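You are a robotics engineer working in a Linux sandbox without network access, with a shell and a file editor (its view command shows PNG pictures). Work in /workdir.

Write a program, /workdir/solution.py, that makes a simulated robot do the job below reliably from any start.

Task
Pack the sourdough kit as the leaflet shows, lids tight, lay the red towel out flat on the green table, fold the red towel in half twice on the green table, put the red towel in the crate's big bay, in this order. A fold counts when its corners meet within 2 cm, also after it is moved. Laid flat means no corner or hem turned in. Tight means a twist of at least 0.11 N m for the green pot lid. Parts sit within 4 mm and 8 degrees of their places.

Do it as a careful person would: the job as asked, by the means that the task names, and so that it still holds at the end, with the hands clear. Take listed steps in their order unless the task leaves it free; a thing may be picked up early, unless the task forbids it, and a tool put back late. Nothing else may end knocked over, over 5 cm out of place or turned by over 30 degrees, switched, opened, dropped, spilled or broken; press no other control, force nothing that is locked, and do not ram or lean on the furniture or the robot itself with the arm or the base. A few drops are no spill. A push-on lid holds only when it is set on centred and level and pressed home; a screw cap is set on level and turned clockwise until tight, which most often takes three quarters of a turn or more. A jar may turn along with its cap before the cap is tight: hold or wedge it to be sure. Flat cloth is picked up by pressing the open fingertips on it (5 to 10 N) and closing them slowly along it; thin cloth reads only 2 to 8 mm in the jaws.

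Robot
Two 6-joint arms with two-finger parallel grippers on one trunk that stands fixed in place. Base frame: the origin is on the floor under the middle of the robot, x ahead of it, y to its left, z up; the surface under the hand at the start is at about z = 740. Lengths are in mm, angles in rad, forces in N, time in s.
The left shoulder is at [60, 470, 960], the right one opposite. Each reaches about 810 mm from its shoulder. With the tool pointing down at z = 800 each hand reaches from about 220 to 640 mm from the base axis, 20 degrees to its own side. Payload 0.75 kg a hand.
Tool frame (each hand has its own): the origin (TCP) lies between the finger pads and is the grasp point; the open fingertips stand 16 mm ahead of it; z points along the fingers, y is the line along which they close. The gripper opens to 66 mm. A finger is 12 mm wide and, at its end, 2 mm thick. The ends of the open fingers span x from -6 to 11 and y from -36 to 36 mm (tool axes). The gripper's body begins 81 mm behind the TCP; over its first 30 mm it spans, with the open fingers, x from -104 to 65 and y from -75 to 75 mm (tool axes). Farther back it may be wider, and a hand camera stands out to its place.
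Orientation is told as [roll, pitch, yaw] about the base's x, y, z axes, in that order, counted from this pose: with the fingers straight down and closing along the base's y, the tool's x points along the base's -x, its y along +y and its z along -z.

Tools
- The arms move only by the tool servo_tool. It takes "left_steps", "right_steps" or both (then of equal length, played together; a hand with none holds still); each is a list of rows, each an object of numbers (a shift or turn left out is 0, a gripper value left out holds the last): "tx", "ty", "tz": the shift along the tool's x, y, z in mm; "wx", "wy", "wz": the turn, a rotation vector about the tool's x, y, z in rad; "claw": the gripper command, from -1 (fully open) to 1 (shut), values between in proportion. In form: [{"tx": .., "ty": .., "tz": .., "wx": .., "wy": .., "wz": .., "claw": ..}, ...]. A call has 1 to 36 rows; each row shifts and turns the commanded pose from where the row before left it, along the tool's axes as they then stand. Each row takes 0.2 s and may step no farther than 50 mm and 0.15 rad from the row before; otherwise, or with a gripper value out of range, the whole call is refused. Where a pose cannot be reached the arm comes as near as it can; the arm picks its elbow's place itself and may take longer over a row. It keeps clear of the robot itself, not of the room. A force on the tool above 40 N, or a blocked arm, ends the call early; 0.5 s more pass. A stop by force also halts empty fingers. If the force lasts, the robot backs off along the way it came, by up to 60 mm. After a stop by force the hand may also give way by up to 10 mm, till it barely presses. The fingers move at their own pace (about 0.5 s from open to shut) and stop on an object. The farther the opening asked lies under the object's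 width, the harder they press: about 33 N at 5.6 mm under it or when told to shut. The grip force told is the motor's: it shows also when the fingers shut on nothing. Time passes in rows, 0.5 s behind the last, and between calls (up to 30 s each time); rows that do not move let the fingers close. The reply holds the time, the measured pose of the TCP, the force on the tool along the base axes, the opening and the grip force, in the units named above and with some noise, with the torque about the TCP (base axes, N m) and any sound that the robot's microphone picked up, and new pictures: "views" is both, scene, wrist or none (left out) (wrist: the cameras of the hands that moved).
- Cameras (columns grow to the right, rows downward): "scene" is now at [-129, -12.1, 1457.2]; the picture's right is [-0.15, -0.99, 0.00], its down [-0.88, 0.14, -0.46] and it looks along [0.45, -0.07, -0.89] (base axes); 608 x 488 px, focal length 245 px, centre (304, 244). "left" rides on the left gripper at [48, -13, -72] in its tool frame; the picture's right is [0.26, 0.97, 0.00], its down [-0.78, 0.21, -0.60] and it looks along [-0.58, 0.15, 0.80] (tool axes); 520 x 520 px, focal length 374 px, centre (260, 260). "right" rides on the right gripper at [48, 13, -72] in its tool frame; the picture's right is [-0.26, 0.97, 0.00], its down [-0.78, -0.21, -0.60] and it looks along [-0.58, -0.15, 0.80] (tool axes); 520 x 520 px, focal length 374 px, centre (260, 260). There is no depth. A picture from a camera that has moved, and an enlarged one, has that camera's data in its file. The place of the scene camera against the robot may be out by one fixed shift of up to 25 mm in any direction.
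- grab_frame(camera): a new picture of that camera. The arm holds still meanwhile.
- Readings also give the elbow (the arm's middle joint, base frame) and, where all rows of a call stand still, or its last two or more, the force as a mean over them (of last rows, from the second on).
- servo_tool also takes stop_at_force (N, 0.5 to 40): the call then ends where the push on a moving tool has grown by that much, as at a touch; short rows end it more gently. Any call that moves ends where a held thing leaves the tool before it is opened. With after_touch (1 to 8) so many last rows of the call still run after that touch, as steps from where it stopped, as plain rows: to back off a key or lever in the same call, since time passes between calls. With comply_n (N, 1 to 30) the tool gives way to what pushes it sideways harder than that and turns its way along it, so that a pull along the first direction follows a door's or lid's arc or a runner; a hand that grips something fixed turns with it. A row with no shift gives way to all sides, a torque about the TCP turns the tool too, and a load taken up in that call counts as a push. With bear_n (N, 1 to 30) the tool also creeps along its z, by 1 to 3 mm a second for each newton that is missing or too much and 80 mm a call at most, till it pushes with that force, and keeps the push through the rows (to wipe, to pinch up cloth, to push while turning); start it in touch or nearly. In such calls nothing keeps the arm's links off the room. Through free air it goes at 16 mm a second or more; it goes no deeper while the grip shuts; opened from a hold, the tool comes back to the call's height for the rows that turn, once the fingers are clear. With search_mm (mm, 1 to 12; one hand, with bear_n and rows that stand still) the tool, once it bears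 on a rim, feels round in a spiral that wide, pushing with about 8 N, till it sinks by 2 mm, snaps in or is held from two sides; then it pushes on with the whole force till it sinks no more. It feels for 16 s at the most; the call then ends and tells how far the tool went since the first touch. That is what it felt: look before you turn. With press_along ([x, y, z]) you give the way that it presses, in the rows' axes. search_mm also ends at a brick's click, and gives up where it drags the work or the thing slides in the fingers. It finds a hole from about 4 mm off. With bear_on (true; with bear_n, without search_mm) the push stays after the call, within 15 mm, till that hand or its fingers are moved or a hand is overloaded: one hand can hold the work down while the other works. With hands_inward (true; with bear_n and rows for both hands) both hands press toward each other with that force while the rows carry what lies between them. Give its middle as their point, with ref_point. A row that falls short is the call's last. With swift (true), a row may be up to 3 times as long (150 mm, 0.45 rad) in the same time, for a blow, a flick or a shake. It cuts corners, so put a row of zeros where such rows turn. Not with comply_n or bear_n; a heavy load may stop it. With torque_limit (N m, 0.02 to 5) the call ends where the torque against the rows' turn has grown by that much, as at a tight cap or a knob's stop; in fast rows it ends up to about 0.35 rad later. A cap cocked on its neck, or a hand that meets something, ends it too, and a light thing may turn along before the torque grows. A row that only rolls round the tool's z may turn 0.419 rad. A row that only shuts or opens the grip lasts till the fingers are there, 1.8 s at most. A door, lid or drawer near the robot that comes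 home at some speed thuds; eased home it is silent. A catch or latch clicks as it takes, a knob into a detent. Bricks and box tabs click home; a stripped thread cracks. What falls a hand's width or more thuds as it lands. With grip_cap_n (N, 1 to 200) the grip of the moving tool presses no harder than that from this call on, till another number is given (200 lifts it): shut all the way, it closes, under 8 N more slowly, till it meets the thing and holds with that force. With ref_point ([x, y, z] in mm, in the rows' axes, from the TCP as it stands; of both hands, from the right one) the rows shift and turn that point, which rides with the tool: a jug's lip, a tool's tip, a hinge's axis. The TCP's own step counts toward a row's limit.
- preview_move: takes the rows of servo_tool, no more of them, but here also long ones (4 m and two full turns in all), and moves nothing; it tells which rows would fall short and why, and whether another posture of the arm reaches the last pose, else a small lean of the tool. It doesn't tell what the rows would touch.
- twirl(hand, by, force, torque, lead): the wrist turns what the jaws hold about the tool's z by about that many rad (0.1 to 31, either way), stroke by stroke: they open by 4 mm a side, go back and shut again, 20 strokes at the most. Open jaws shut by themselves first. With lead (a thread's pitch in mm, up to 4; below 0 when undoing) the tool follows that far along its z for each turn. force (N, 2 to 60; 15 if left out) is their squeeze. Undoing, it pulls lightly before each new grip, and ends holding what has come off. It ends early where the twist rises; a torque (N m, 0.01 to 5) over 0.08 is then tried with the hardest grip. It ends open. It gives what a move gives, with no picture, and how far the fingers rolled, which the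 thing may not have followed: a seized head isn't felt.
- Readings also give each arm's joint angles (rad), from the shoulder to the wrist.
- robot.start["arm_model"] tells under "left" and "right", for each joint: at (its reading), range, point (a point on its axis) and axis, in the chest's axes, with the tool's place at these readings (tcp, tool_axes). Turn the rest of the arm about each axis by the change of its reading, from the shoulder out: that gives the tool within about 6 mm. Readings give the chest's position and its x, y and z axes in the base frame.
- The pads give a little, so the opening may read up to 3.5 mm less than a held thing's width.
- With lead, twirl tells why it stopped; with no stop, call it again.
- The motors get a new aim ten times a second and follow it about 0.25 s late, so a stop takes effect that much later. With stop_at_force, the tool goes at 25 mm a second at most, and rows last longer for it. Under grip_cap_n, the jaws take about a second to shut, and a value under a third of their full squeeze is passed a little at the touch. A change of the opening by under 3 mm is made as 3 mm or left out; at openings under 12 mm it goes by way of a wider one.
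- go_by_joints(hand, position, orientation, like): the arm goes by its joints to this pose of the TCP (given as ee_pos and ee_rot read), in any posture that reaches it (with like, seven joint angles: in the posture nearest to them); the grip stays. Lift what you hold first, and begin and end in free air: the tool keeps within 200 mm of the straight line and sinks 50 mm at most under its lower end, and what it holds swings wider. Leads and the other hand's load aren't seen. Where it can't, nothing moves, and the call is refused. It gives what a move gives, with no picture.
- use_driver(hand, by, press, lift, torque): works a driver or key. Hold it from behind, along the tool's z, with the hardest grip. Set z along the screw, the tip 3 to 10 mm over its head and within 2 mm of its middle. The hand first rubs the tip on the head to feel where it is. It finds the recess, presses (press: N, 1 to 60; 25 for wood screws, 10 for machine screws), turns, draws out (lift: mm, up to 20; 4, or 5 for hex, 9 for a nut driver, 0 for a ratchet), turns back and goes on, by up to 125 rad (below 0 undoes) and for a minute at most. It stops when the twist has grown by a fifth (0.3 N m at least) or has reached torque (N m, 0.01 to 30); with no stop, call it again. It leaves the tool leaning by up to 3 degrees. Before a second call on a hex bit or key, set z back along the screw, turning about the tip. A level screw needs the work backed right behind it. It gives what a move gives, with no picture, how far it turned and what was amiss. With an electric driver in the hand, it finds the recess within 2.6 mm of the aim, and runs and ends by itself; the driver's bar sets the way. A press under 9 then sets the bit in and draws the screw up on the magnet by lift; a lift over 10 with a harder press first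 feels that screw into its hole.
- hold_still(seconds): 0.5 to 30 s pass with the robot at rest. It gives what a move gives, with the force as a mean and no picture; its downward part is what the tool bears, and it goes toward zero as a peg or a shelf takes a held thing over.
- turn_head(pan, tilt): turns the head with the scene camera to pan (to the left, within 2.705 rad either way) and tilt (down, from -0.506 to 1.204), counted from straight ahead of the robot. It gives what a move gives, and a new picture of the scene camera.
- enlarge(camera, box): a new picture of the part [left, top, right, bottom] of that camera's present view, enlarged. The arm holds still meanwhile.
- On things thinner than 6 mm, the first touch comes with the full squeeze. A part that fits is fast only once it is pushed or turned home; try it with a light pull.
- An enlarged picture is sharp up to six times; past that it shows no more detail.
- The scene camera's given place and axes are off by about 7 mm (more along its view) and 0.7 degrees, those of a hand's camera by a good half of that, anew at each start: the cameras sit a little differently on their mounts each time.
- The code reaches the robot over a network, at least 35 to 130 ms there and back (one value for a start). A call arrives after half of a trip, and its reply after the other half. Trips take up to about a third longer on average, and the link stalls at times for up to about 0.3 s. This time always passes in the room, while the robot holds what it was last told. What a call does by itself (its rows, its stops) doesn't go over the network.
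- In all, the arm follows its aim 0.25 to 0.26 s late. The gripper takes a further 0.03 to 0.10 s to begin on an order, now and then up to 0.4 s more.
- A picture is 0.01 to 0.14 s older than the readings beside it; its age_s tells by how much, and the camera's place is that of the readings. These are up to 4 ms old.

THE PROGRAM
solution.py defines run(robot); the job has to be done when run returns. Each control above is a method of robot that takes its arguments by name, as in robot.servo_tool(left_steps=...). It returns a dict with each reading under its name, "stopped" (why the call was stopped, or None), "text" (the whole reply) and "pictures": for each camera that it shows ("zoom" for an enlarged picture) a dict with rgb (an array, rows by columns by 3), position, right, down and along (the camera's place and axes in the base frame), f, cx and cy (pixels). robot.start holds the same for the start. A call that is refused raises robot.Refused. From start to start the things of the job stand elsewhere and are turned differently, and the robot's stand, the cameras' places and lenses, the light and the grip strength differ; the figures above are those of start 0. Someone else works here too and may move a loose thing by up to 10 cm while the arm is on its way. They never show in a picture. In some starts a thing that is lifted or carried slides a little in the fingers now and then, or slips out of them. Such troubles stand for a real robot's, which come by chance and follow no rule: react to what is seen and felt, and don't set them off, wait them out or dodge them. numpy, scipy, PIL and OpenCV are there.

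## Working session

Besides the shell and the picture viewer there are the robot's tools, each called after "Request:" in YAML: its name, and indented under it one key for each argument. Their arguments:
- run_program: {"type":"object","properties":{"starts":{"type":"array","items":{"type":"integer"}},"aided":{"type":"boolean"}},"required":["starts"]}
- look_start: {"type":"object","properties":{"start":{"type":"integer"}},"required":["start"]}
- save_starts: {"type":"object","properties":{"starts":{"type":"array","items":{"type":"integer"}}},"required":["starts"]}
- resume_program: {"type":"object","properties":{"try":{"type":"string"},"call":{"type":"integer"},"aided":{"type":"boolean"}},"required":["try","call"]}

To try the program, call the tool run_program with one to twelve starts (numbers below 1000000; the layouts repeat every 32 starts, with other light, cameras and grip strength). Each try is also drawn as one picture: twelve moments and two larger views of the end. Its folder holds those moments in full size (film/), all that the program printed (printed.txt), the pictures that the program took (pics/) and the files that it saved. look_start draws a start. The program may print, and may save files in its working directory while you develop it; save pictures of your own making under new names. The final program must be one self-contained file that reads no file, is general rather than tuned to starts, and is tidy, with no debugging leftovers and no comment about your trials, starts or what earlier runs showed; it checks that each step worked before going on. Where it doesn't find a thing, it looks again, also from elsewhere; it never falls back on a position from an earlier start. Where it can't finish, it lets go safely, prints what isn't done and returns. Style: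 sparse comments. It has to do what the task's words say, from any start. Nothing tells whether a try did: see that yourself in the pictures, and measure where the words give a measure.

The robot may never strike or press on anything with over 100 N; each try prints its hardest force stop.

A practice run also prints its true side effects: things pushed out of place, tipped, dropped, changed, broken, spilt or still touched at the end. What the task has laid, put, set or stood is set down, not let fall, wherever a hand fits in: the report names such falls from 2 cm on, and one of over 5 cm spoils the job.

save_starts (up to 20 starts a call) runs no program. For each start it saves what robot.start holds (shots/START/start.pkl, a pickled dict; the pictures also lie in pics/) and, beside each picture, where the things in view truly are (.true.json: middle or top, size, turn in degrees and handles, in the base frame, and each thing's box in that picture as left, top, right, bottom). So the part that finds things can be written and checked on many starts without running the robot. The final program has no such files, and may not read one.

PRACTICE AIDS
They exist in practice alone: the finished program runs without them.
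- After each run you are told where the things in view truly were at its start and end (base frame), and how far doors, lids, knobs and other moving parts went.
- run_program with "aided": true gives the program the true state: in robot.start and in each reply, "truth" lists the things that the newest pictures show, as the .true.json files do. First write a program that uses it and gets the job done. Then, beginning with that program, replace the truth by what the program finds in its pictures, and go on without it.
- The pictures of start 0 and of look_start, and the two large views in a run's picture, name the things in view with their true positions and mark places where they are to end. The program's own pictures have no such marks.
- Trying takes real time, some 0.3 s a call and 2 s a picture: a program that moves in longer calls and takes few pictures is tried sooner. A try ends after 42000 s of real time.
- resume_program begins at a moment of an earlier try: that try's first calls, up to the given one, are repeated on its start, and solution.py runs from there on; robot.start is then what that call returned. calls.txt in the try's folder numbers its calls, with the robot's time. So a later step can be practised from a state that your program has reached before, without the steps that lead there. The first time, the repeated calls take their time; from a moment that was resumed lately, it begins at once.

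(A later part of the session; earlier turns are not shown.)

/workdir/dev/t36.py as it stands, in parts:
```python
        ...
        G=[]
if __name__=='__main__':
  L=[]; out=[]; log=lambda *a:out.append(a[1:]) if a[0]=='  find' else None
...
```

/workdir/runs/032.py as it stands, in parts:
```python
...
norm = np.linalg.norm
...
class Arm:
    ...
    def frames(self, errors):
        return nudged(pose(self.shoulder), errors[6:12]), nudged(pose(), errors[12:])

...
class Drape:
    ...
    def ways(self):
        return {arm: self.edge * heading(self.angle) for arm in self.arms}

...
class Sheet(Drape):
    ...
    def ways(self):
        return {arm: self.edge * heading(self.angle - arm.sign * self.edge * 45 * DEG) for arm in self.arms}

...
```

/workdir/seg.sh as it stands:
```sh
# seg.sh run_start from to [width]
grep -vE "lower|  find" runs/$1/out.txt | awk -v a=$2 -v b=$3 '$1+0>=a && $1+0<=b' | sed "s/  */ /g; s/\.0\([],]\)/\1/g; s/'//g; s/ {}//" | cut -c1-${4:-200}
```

View /workdir/v/a.png

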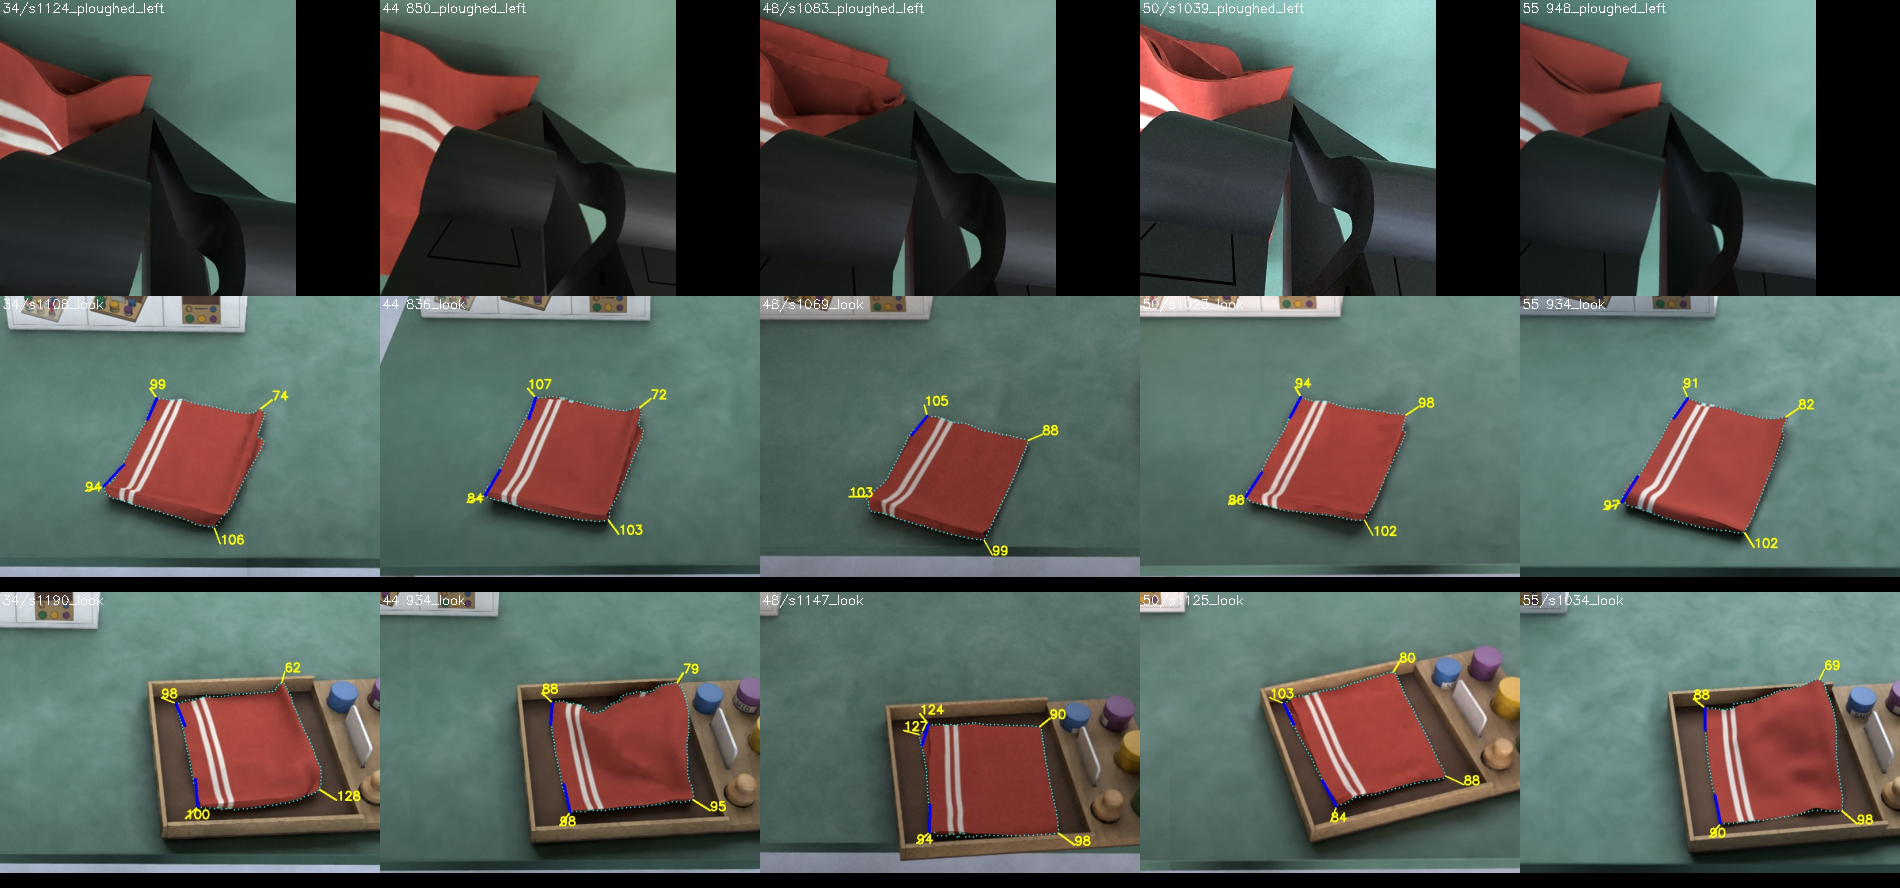

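```bash
cd /workdir && awk '/def gather/,/def smooth_out/' runs/src_031/75_fold.py; for a in "34 1080 1108" "44 805 836" "48 1037 1069" "50 997 1023" "55 910 934" "53 889 930"; do set -- $a; echo == $1; bash seg.sh 031_start$1 $2 $3 150 | grep -E "pinch|CLOTH|!"; done
```

```text
    def gather(self, poses, ways, gape, force):
        """The outer fingertips gather the cloth along the ways, or with no way both do, slowly."""
        shut = {arm: shifted(T, gape / 2 * ways[arm]) for arm, T in poses.items()}
        for _ in range(3):
            shifts = {arm: gape / 2 * ways[arm] for arm in poses if ways[arm].any()}
            self.bear({arm: shifted(T, -shifts.get(arm, 0)) for arm, T in shut.items()}, force)
            if self.jaws(poses, np.linspace(gape, 0, 2 + int(gape / (5 if shifts else 9)))[1:], shifts):
                break
            gape = max(arm.width for arm in poses)
        else:
            self.jaws(poses, [0])
        for arm, T in shut.items(): log('pinch', arm.side, carry(T, TIP), 'lean %.0f' % (180 - tilt(T) / DEG), arm.miss(T), arm.width, gape, force)  #DBG
        return shut

    def pinch(self, poses, ways, gape=GAPE, doubled=None):
        """Tells whether all hands caught cloth. The hand doubled must catch two layers, which takes a firmer push."""
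        shut = self.gather(poses, ways, gape, 18 if doubled else 9)
        for force in (22, 25):
            if doubled and doubled.width < TWO_LAYERS:
                self.jaws([doubled], np.linspace(12, gape, 4))
                self.gather({doubled: poses[doubled]}, ways, gape, force)
        caught = all(arm.width > (0.8 * TWO_LAYERS if arm is doubled else ONE_LAYER) for arm in poses)
        self.rig.go({arm: shifted(T, 12 * Z) for arm, T in shut.items()}, speed=50)
        self.holding += poses
        return caught

    def smooth_out(self, poses, ways, gape=GAPE):
== 34
1080 1365s CLOTH [[607, 1, 745], [596, -4, 741], [434, 352, 741], [443, 358, 741]] 0.51 758.0
1082 1365s CLOTH [[607, 1, 745], [596, -4, 741], [434, 352, 741], [443, 358, 741]] 0.51 758.0
1089 1379s ! servo_tool {stopped: stopped in row 3 (right hand): the held thing left the tool; the commanded pose is now the measured one}
1091 1383s pinch left [509.9 153.7 742. ] lean 20 [-0.4 0. 2.2] 3.4 26.2 18
1091 1383s pinch right [386. 93.7 742. ] lean 32 [0.5 0.1 3.2] 2.5 26.2 18
1094 1394s pinch left [509.9 153.7 742. ] lean 20 [0.5 0. 1.7] 7.9 50.0 22
1097 1398s CLOTH lifted [[522, 156, 803], [502, 167, 797], [496, 175, 797], [499, 182, 800]] 0.06 998.0
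1101 1410s CLOTH hung [[593, 164, 762], [568, 160, 755], [559, 169, 753], [560, 180, 762]] 0.06 955.0
1103 1414s CLOTH laid [[531, 187, 744], [525, 171, 741], [517, 171, 741], [509, 183, 741]] 0.26 772.0
1108 1423s CLOTH [[523, 194, 744], [521, 176, 741], [512, 176, 741], [503, 188, 741]] 0.27 767.0
== 44
805 1049s CLOTH [[424, 350, 741], [439, 355, 744], [618, 4, 745], [614, 3, 741]] 0.5 768.0
813 1062s CLOTH [[424, 348, 741], [439, 354, 743], [618, 4, 744], [614, 3, 741]] 0.51 757.0
815 1062s CLOTH [[424, 348, 741], [439, 354, 743], [618, 4, 744], [614, 3, 741]] 0.51 757.0
822 1080s pinch left [503.7 156. 742. ] lean 20 [-0.4 -2.2 2.1] 7.0 50.0 18
822 1080s pinch right [382.8 91.9 742. ] lean 32 [2.7 0.8 2.9] 8.1 50.0 18
825 1084s CLOTH lifted [[518, 181, 794], [518, 195, 797], [545, 144, 799], [535, 161, 796]] 0.06 991.0
829 1097s CLOTH hung [[584, 169, 751], [561, 177, 759], [621, 162, 759], [602, 168, 754]] 0.06 951.0
831 1102s CLOTH laid [[533, 178, 741], [496, 185, 741], [543, 185, 747], [541, 182, 741]] 0.25 766.0
836 1111s CLOTH [[534, 179, 741], [496, 185, 741], [534, 201, 747], [542, 183, 741]] 0.27 768.0
== 48
1037 1450s CLOTH [[620, -3, 741], [621, -3, 742], [466, 359, 746], [460, 356, 741]] 0.51 754.0
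1045 1464s CLOTH [[620, -3, 741], [621, -3, 742], [466, 358, 747], [460, 356, 741]] 0.51 753.0
1047 1464s CLOTH [[620, -3, 741], [621, -3, 742], [466, 358, 747], [460, 356, 741]] 0.51 753.0
1054 1484s pinch left [531.8 183.8 742. ] lean 16 [-0.1 -1.7 1.4] 8.4 50.0 18
1054 1484s pinch right [407.8 128.7 742. ] lean 38 [3.8 2.3 2.9] 7.3 50.0 18
1057 1488s CLOTH lifted [[548, 167, 796], [557, 152, 804], [537, 201, 802], [539, 190, 803]] 0.05 996.0
1062 1502s CLOTH hung [[605, 140, 755], [609, 147, 763], [567, 160, 758], [582, 156, 763]] 0.06 952.0
1064 1506s CLOTH laid [[539, 159, 742], [545, 159, 742], [512, 175, 741], [522, 166, 743]] 0.25 770.0
1069 1516s CLOTH [[535, 151, 743], [536, 152, 745], [510, 172, 741], [520, 162, 743]] 0.26 772.0
== 50
997 1320s CLOTH [[448, 330, 741], [453, 330, 748], [621, -19, 749], [618, -22, 741]] 0.51 751.0
999 1320s CLOTH [[448, 330, 741], [453, 330, 748], [621, -19, 749], [618, -22, 741]] 0.51 751.0
1006 1335s ! servo_tool {stopped: stopped in row 5 (left hand): the held thing left the tool; the commanded pose is now the measured one}
1008 1338s pinch left [508.7 157.9 742. ] lean 16 [-0. 1.5 2. ] 4.2 8.2 18
1008 1338s pinch right [382.2 93.7 742. ] lean 32 [-0.1 -0.3 2.7] 3.2 8.2 18
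1011 1343s CLOTH lifted [[523, 159, 789], [501, 178, 796], [538, 130, 795], [529, 139, 791]] 0.05 994.0
1016 1357s CLOTH hung [[571, 150, 747], [551, 150, 754], [604, 139, 753], [593, 142, 749]] 0.05 950.0
1018 1362s CLOTH laid [[537, 160, 741], [500, 158, 741], [546, 163, 747], [541, 159, 742]] 0.25 769.0
1023 1371s CLOTH [[532, 164, 741], [495, 162, 741], [536, 169, 749], [535, 163, 742]] 0.26 770.0
== 55
910 1182s CLOTH [[453, 331, 746], [449, 330, 741], [618, -24, 742], [619, -22, 745]] 0.51 751.0
912 1182s CLOTH [[453, 331, 746], [449, 330, 741], [618, -24, 742], [619, -22, 745]] 0.51 751.0
919 1200s pinch left [505.7 152.7 742. ] lean 16 [ 0.6 -1.6 2.6] 7.1 50.0 18
919 1200s pinch right [382. 93.8 742. ] lean 32 [-0.5 4.2 2.7] 7.6 50.0 18
922 1204s CLOTH lifted [[537, 159, 796], [535, 151, 792], [549, 140, 795], [555, 129, 812]] 0.06 993.0
927 1217s CLOTH hung [[586, 168, 762], [594, 156, 752], [608, 158, 753], [625, 153, 771]] 0.06 952.0
929 1225s CLOTH laid [[509, 189, 741], [536, 168, 742], [542, 175, 745], [534, 182, 747]] 0.25 766.0
934 1234s CLOTH [[504, 181, 741], [529, 159, 743], [535, 162, 745], [528, 169, 747]] 0.27 765.0
== 53
889 1164s CLOTH [[457, 341, 742], [459, 337, 741], [624, -20, 741], [626, -13, 744]] 0.51 755.0
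891 1164s CLOTH [[457, 341, 742], [459, 337, 741], [624, -20, 741], [626, -13, 744]] 0.51 755.0
898 1179s ! servo_tool {stopped: stopped in row 5 (right hand): the held thing left the tool; the commanded pose is now the measured one}
900 1182s pinch left [503.8 157.6 742. ] lean 12 [-0.8 -0.7 1.6] 2.8 8.4 18
900 1182s pinch right [383.5 97.3 742. ] lean 32 [ 0.5 -1. 2.6] 2.2 8.4 18
903 1187s pinch left [503.8 157.6 742. ] lean 12 [-1.7 -0.2 1.6] 10.1 50.0 22
906 1192s CLOTH lifted [[552, 187, 822], [369, 86, 741], [491, 119, 743], [535, 166, 801]] 0.11 998.0
911 1207s CLOTH hung [[596, 179, 773], [506, 1, 741], [584, 116, 746], [598, 146, 746]] 0.11 949.0
913 1211s CLOTH laid [[519, 207, 749], [498, -1, 741], [573, 117, 743], [560, 157, 742]] 0.32 774.0
918 1220s CLOTH [[513, 212, 749], [498, -1, 741], [574, 124, 753], [544, 178, 741]] 0.35 776.0
927 1236s CLOTH [[513, 208, 747], [497, -1, 741], [573, 124, 753], [542, 173, 741]] 0.35 776.0
```

```bash
mkdir -p /workdir/dev && cd /workdir && cat > dev/chain.py <<'EOF'
# 2D hanging cloth: many variants at once (PBD); reports the end's angle from horizontal at touchdown
import numpy as np
def simulate(ways, L, tau, damp, EI, N=9, dt=1e-3, T=None, film=False):
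    """ways: (B, K, 2) hand waypoints every 0.2 s (mm); tau, damp, EI: (B,)"""
    B, K, _ = ways.shape; h = L / N; g = 9810.
    P = ways[:, :1] + np.arange(N + 1)[None, :, None] * np.array([0, -h]); V = np.zeros_like(P); a = ways[:, 0].copy(); b = a.copy()
    w = np.ones(N + 1); w[0] = 0; w[-1] = 2
    res = np.full((B, 5), np.nan); frames = []
    for i in range(int(((T or K * .2 + .5)) / dt)):
        t = i * dt; k = min(int(t / .2), K - 2); f = min(t / .2 - k, 1); aim = ways[:, k] * (1 - f) + ways[:, k + 1] * f
        a += (aim - a) * (dt / tau)[:, None]; b += (a - b) * dt / .04
        D = np.diff(P, axis=1); th = np.arctan2(D[..., 0], -D[..., 1]); kap = (np.diff(th, axis=1) + np.pi) % (2 * np.pi) - np.pi
        M = EI[:, None] * np.clip(kap, -.7, .7); n = np.stack([np.cos(th), np.sin(th)], -1) / h
        tq = np.zeros((B, N)); tq[:, :-1] += M; tq[:, 1:] -= M
        F = np.zeros_like(P); F[:, 1:] += tq[..., None] * n; F[:, :-1] -= tq[..., None] * n
        V += dt * (F * w[:, None] - damp[:, None, None] * V); V[..., 1] -= g * dt
        Q = P + dt * V; Q[:, 0] = b
        for it in range(3):
            for s in (0, 1):
                d = Q[:, s + 1::2] - Q[:, s:-1:2]; l = np.linalg.norm(d, axis=-1, keepdims=True); c = d * (1 - h / l) / (w[s + 1::2] + w[s:-1:2])[:, None]
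                Q[:, s:-1:2] += c * w[s:-1:2, None]; Q[:, s + 1::2] -= c * w[s + 1::2, None]
        pen = np.maximum(-Q[..., 1], 0); new = (pen[:, -3:] > 0).any(1) & np.isnan(res[:, 0])
        res[new] = np.c_[90 + np.degrees(th[:, -1]), 90 + np.degrees(th[:, -2]), V[:, -1], P[:, -1, 0]][new]
        Q[..., 1] += pen; Q[..., 0] -= np.clip(Q[..., 0] - P[..., 0], -.6 * pen, .6 * pen)
        V = (Q - P) / dt; P = Q
        if film and i % 50 == 0: frames.append(P.copy())
    return res, P, frames
VAR = np.array([(tau, d, e) for tau in (.03, .1, .18) for d in (1., 4.) for e in (9810 * 20 * 1.5,)])
def trial(W, L, film=False):
    K = max(map(len, W)); W = np.array([list(w) + [w[-1]] * (K - len(w)) for w in W], float)
    r, P, fr = simulate(np.repeat(W, len(VAR), 0), L, *np.tile(VAR, (len(W), 1)).T, N=round(L / 20), film=film)
    return r.reshape(len(W), len(VAR), 5), P, fr
if __name__ == '__main__':
    np.set_printoptions(precision=0, suppress=True, linewidth=200)
    W = [[(0, 195), (25, 170), (50, 150), (75, 125), (100, 100), (125, 75), (150, 50), (175, 25)],
         [(0, 195), (110, 150), (200, 60), (225, 30)],
         [(0, 195), (130, 140), (220, 45), (235, 25)],
         [(150, 200), (60, 200), (-30, 200), (85, 160), (185, 60), (215, 30)],
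         [(200, 200), (80, 200), (-40, 200), (70, 150), (160, 50), (200, 30)],
         [(200, 200), (80, 200), (-40, 200), (50, 110), (140, 40), (190, 25)],
         [(80, 200), (-40, 200), (-10, 190), (90, 100), (180, 40), (210, 25)],
         [(100, 200), (50, 200), (0, 200), (40, 170), (70, 130), (100, 90), (135, 55), (175, 25)]]
    r, P, _ = trial(W, 180)
    for w, x in zip(W, r): print(w); print('  end', x[:, 0], 'next', x[:, 1], 'vx', x[:, 2], 'vz', x[:, 3], 'x', x[:, 4])
EOF
export OMP_NUM_THREADS=1; time python3 dev/chain.py
```

```text
[(0, 195), (25, 170), (50, 150), (75, 125), (100, 100), (125, 75), (150, 50), (175, 25)]
  end [87. 88. 83. 84. 83. 84.] next [86. 87. 83. 85. 84. 84.] vx [-37. -30.  19.   8.  67.  45.] vz [-120. -121. -103. -104.  -95.  -93.] x [-1. -1. -1. -1.  1.  1.]
[(0, 195), (110, 150), (200, 60), (225, 30)]
  end [23. 31. 52. 60. 65. 70.] next [28. 35. 55. 62. 67. 70.] vx [582. 414. 213. 102. 126.  69.] vz [-417. -300. -104.  -81. -112. -105.] x [18.  9.  0. -2. -0. -1.]
[(0, 195), (130, 140), (220, 45), (235, 25)]
  end [11. 20. 43. 53. 65. 71.] next [16. 23. 46. 55. 66. 71.] vx [718. 541. 314. 158.  73.  27.] vz [-553. -433. -117.  -64.  -79.  -83.] x [32. 21.  3. -1. -2. -2.]
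[(150, 200), (60, 200), (-30, 200), (85, 160), (185, 60), (215, 30)]
  end [-23.  16.  18.  32.  37.  46.] next [-15.  18.  21.  33.  39.  47.] vx [ 887.  746. 1013.  638.  799.  399.] vz [-1739. -1054. -1206.  -649.  -750.  -370.] x [ 31.   2.  -4. -13. -14. -15.]
[(200, 200), (80, 200), (-40, 200), (70, 150), (160, 50), (200, 30)]
  end [-55.   6.   4.  26.  29.  42.] next [-51.   9.   8.  27.  31.  43.] vx [475. 681. 982. 590. 799. 310.] vz [-1368. -1134. -1432.  -692.  -893.  -357.] x [ 26. -21. -22. -38. -34. -36.]
[(200, 200), (80, 200), (-40, 200), (50, 110), (140, 40), (190, 25)]
  end [-41.  92.   3. 104.  25. 106.] next [-37.  96.   6. 104.  27. 102.] vx [ 565. -698.  822. -701.  525. -675.] vz [-1207.  -197. -1110.  -258.  -620.  -265.] x [-31. -33. -63.   0. -68.  28.]
[(80, 200), (-40, 200), (-10, 190), (90, 100), (180, 40), (210, 25)]
  end [62. 65. 49. 60. 54. 69.] next [55. 57. 49. 58. 54. 68.] vx [848. 501. 575. 218. 364.  -9.] vz [-899. -439. -523. -238. -330. -163.] x [-62. -65. -67. -67. -62. -49.]
[(100, 200), (50, 200), (0, 200), (40, 170), (70, 130), (100, 90), (135, 55), (175, 25)]
  end [41. 48. 53. 60. 63. 70.] next [44. 50. 55. 62. 65. 71.] vx [747. 326. 509. 128. 330.  38.] vz [-619. -299. -380. -170. -250. -136.] x [-27. -29. -27. -22. -15.  -6.]
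real	0m0.496s
user	0m0.464s
sys	0m0.016s
```

```bash
cd /workdir && ls && wc -l src/* && cat src/40_rig.py
```

```text
both.sh
build.py
camerr.py
ck.py
dev
ed.py
lay.py
mont.py
pick.py
pick2.py
pics
pics.sh
runs
seg.sh
shots
solution.py
src
start0
strip.py
sv
v
    95 src/10_geom.py
   397 src/20_view.py
    40 src/30_kin.py
   271 src/40_rig.py
   340 src/50_scene.py
    88 src/55_plan.py
   533 src/60_kit.py
   125 src/70_towel.py
   553 src/75_fold.py
    56 src/90_run.py
  2498 total
# ---------------------------------------------------------------- the robot

OPEN = 66.0
TIP = np.array([3.4, 0, 15.7])
PAD = np.array([2.6, 0, 11.7])
FIXED = spread(0, 0, 0, 0, 0, 0)
STIFFNESS = np.array([345, 345, 345, 200, 200, 200]) * 1000.0
ROW_KEYS = ('tx', 'ty', 'tz', 'wx', 'wy', 'wz')


class Arm:
    """One arm. Poses are true ones: the errors of its readings are learnt from its camera."""

    def __init__(self, rig, side):
        self.rig, self.side = rig, side
        self.shoulder = np.array(rig.reply['arm_model'][side]['point'][1]) + np.round(rig.reply['chest position'])
        self.sign = np.sign(self.shoulder[1])
        self.errors = np.zeros(18)  # joint zeros, twist of the base, twist of the tool
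        self.doubt = np.diag(np.r_[(DEG * np.array([1, .3, .4, 2.5, 2, 2.5])) ** 2,
                                   np.diag(spread(15, 15, 2, .15, .15, .1)), np.diag(spread(.8, .7, .5, .25, .3, .1))])
        self.mount = inverse(self.reading) @ camera_pose(rig.reply['pictures'][side])
        self.slack = np.zeros(6)
        self.command = pose(self.compensated(self.angles)[:3, 3], downward(0))
        self.bias = np.zeros(6)
        self.aim = self.load = self.hold = None

    @property
    def reading(self):
        R = Rotation.from_euler('xyz', self.rig.reply[self.side + '_ee_rot']).as_matrix()
        return pose(self.rig.reply[self.side + '_ee_pos'], R @ downward(0))

    @property
    def angles(self):
        return backward(self.shoulder, self.reading)

    @property
    def width(self):
        return self.rig.reply[self.side + '_grip_width']

    @property
    def tool(self):
        return self.true(self.angles, self.errors)

    @property
    def tip(self):
        return carry(self.tool, TIP)

    def frames(self, errors):
        return nudged(pose(self.shoulder), errors[6:12]), nudged(pose(), errors[12:])

    def true(self, q, errors):
        base, tool = self.frames(errors)
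        return base @ forward(0 * Z, q + errors[:6])[0] @ tool

    def joints(self, T):
        base, tool = self.frames(self.errors)
        return backward(0 * Z, inverse(base) @ T @ inverse(tool)) - self.errors[:6]

    def strain(self, T):
        """0 where the arm reaches the pose with ease, 1 at its limits."""
        w = wrist(T) - self.shoulder - self.errors[6:9]
        if norm(w) > REACH:
            return (norm(w) - REACH) / 40 + 1
        q = self.joints(T)
        return max(0, (norm(w) - REACH) / 40 + 1, (220 - norm(w[:2])) / 70, (0.55 - q[4]) / 0.33, (q[4] - 1.9) / 0.25,
                   (abs(q[5]) - 2.5) / 0.45, (abs(q[3]) - 2.4) / 0.5, (q[1] - 1.1) / 0.11)

    def radial(self, point):
        return bearing(point[:2] - self.shoulder[:2])

    def compensated(self, q):
        """The command under which the joints come to rest at q, given their sag and friction."""
        load = weight_moments(q)
        friction = np.array([4.0, 3.6 + 1.15 * abs(load[1]), 7.0, 2.2, 1.8, 5.0])
        return forward(self.shoulder, q + (friction * self.slack - 2.9 * load) / 1000)[0]

    def path(self, goal, speed=210.0, start=None, least=1):
        start = self.tool if start is None else start
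        qa, qb = self.joints(start), self.joints(goal)
        a, b = start[:3, 3], goal[:3, 3]
        halfway = self.true((qa + qb) / 2, self.errors)
        turn = norm(gap(start, halfway)[3:]) + norm(gap(halfway, goal)[3:])
        count = int(np.ceil(max(norm(b - a) / (0.2 * speed), turn / 0.11, np.abs(qb - qa).max() / 0.2, least)))
        strides = np.ones(count) if count < 2 else np.r_[0.5, np.ones(count - 1), 0.6, 0.2]
        return [pose(a + s * (b - a), self.true(qa + s * (qb - qa), self.errors)[:3, :3])
                for s in np.cumsum(strides) / strides.sum()]

    def row(self, command):
        step = gap(pose(), inverse(self.command) @ command)
        step /= max(1, norm(step[:3]) / 49.5, norm(step[3:]) / 0.149)
        self.command = self.command @ nudged(pose(), step)
        return dict(zip(ROW_KEYS, map(float, step)))

    def rows(self, path):
        rows, last = [], self.angles
        for T in path:
            q = self.joints(T)
            self.slack = np.clip(self.slack + (q - last) / 0.004, -1, 1)
            rows.append(self.row(nudged(self.compensated(q), self.bias)))
            last = q
        return rows

    def resync(self):
        self.command, self.bias = self.reading, np.zeros(6)

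    def go(self, *goals, **options):
        return self.rig.go(*[{self: goal} for goal in goals], **options)

    def miss(self, goal, point=TIP):
        return carry(self.tool, point) - carry(goal, point)

    def nudge(self, by, point=TIP):
        """A small shift of a point of the tool. The wrist, whose joints stick least, makes most of it."""
        centre = wrist(self.command)
        lever = carry(self.command, point) - centre
        turn = 0.7 * np.cross(lever, by * (1, 1, 0)) / (lever @ lever)
        command = pose(centre + by - np.cross(turn, lever), spin(turn) @ self.command[:3, :3]) @ pose(LINKS[4])
        self.act([self.row(command)])

    def lower(self, goal, point=TIP, stride=3.0, push=6.0, gate=np.inf):
        """Sinks to the goal in short steered steps, or till the command is ahead by push; returns the height left.

        Above the height gate only friction holds it up, and just there it sinks slowly unless it is well centred."""
        lag, behind, miss = 0.0, 0.0, self.miss(goal, point)
        while miss[2] > 0.7 and lag <= push and behind < 24:
            slow = gate < miss[2] < gate + 6 and norm(miss[:2]) > 1.0
            down = 1.2 if slow else min(stride, miss[2] + 0.5)
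            self.nudge(np.r_[-0.6 * np.clip(miss[:2], -4, 4), -down], point)
            height, miss = miss[2], self.miss(goal, point)
            short = down - (height - miss[2])
            lag, behind = max(0.85 * lag + short, 0) * (miss[2] < gate), behind + short
            log('     lower', miss, '%.1f %.1f' % (lag, behind))  #DBG
        return miss[2]

    def pressing(self, force, start):
        """The command, past the pose start, under which the joints push straight down."""
        q = self.joints(start)
        return self.true(q - force * forward(0 * Z, q)[1][2] / STIFFNESS, self.errors)

    def press(self, force, start):
        return self.rig.follow({self: self.path(self.pressing(force, start), 80, self.aim)}, touching=True)

    def roll(self, angle, step=0.14, **options):
        """Turns the last joint alone."""
        count = int(np.ceil(abs(angle) / step))
        self.command = self.command @ pose(R=spin(angle * Z))
        return self.act([{'wz': float(angle / count)}] * count, **options)

    def grip(self, opening, steps=1, **options):
        claws = 1 - 2 * np.linspace(self.width, opening, steps + 1)[1:] / OPEN
        return self.act([{'claw': float(np.clip(claw, -1, 1))} for claw in claws], **options)

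    def check_load(self):
        if self.load and self.width < max(self.load.girth(self.hold) - 12, 0.8):
            part, self.load = self.load, None
            part.T = None
            raise Trouble(f'the {part.name} slipped out of the fingers')

    def act(self, rows, **options):
        reply = self.rig.call('servo_tool', **{self.side + '_steps': rows}, **options)
        if 'bear_n' in options or reply['stopped']:
            self.resync()
        return reply

    def picture(self):
        """What the hand's camera sees, placed in the tool frame."""
        shot = self.rig.call('grab_frame', camera=self.side)['pictures'][self.side]
        return View(shot['rgb'], self.mount, shot['f'], (shot['cx'], shot['cy']))

    def find_mount(self, views):
        """Places the camera by the outline of the open fingers, against the brightest of all the backgrounds."""
        view = View(np.max([view.rgb for view in views], 0), self.mount, views[0].f, views[0].centre + 0.5)
        fingers = Fingers(self.width)
        slide(view, fingers, [pose()], np.array(list(itertools.product(range(-12, 13), repeat=3))))
        view.T, fingers.T = inverse(fingers.T) @ view.T, pose()
        align(view, {fingers: FIXED}, (), spread(5, 4, 5, .3, .3, .3), (4, 3, 2, 2), self.mount, any_edge=True)
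        log('  mount', self.side, '%.2f' % align(view, {fingers: FIXED}, reaches=(2,), any_edge=True)[0][fingers], tw(gap(self.mount, view.T)))  #DBG
        self.mount = view.T

    def correct_roll(self, angle):
        """The fingers are rolled by that much more about the tool's x than was thought; the camera is not."""
        self.errors[15] += angle
        self.mount = pose(R=spin(-angle * X)) @ self.mount

    def camera_model(self):
        """The camera's pose, and how it changes with the errors."""
        q = self.angles
        T = self.true(q, self.errors) @ self.mount
        return T, np.array([gap(T, self.true(q, self.errors + 1e-5 * e) @ self.mount) for e in np.eye(18)]).T * 1e5


class Rig:
    """The robot: both arms and the scene camera."""

    def __init__(self, robot):
        self.robot, self.reply = robot, robot.start
        self.left, self.right = Arm(self, 'left'), Arm(self, 'right')
        self.arms = self.left, self.right
        self.head, self.sounds = None, ''

    def call(self, name, **arguments):
        try:
            reply = getattr(self.robot, name)(**arguments)
        except self.robot.Refused as refusal:
            for arm in self.arms:
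                arm.resync()
            raise Trouble(f'a call was refused: {refusal}') from None
        record(name, arguments, reply)  #DBG
        self.sounds += str(reply.get('heard', ''))
        if 'left_ee_pos' in reply:
            self.reply = reply
        return reply

    def play(self, rows, **options):
        """Plays the arms' rows together; tells whether they ran to their end."""
        reply = self.call('servo_tool', **{arm.side + '_steps': rows[arm] for arm in rows}, **options)
        if reply['stopped'] or any('out of reach' in key for key in reply):
            for arm in rows:
                arm.resync()
            return False
        return True

    def follow(self, paths, rest=0, touching=False, **options):
        count = max(map(len, paths.values())) + rest
        for arm, path in paths.items():
            arm.aim = path[-1]
        rows = {arm: arm.rows(path + path[-1:] * (count - len(path))) for arm, path in paths.items()}
        if not all(self.play({arm: rows[arm][at:at + 36] for arm in paths}, **options) for at in range(0, count, 36)):
            return False
        if not touching:
            for arm in paths:
                arm.bias = gap(arm.compensated(arm.angles), arm.command)
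        return True

    def go(self, *legs, speed=210.0, **options):
        """Moves the arms in step through the legs, each of which gives a pose for every arm that moves."""
        paths = {arm: [arm.tool] for arm in legs[0]}
        for leg in legs:
            count = max(len(arm.path(goal, speed, paths[arm][-1])) for arm, goal in leg.items())
            for arm, goal in leg.items():
                paths[arm] += arm.path(goal, speed, paths[arm][-1], max(count - 2, 1))
        return self.follow({arm: path[1:] for arm, path in paths.items()}, **options)

    def park(self, arms=None):
        paths = {}
        for arm in arms or self.arms:
            goal = pose([290, arm.sign * 620, 1000], downward(0))
            if norm(gap(arm.tool, goal)[:3]) > 40:
                raised = shifted(arm.tool, max(900 - arm.tool[2, 3], 0) * Z)
                paths[arm] = arm.path(raised) + arm.path(goal, start=raised)
        if paths:
            self.follow(paths)

    def face(self, pan, tilt):
        self.call('turn_head', pan=pan, tilt=tilt)
        self.call('hold_still', seconds=0.5)
        shot = self.call('grab_frame', camera='scene')['pictures']['scene']
        self.head = View(shot['rgb'], camera_pose(shot), shot['f'], (shot['cx'], shot['cy']))

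    def overview(self, points, f):
        """An enlarged scene picture of focal length f, tiled so as to cover the points."""
        size = self.head.size
        pixels = np.clip(self.head.project(points), 0, size)
        tile = size * self.head.f / f
        counts = np.minimum(np.ceil(np.ptp(pixels, axis=0) / tile - 0.02), size // tile).astype(int)
        corner = np.clip((pixels.min(0) + pixels.max(0) - counts * tile) / 2, 0, size - counts * tile)
        shots = [[self.call('enlarge', camera='scene', box=np.r_[corner + tile * (i, j), corner + tile * (i + 1, j + 1)]
                            .tolist())['pictures']['zoom'] for i in range(counts[0])] for j in range(counts[1])]
        shot = shots[0][0]
        return View(np.vstack([np.hstack([shot['rgb'] for shot in row]) for row in shots]),
                    self.head.T, shot['f'], (shot['cx'], shot['cy']))
```

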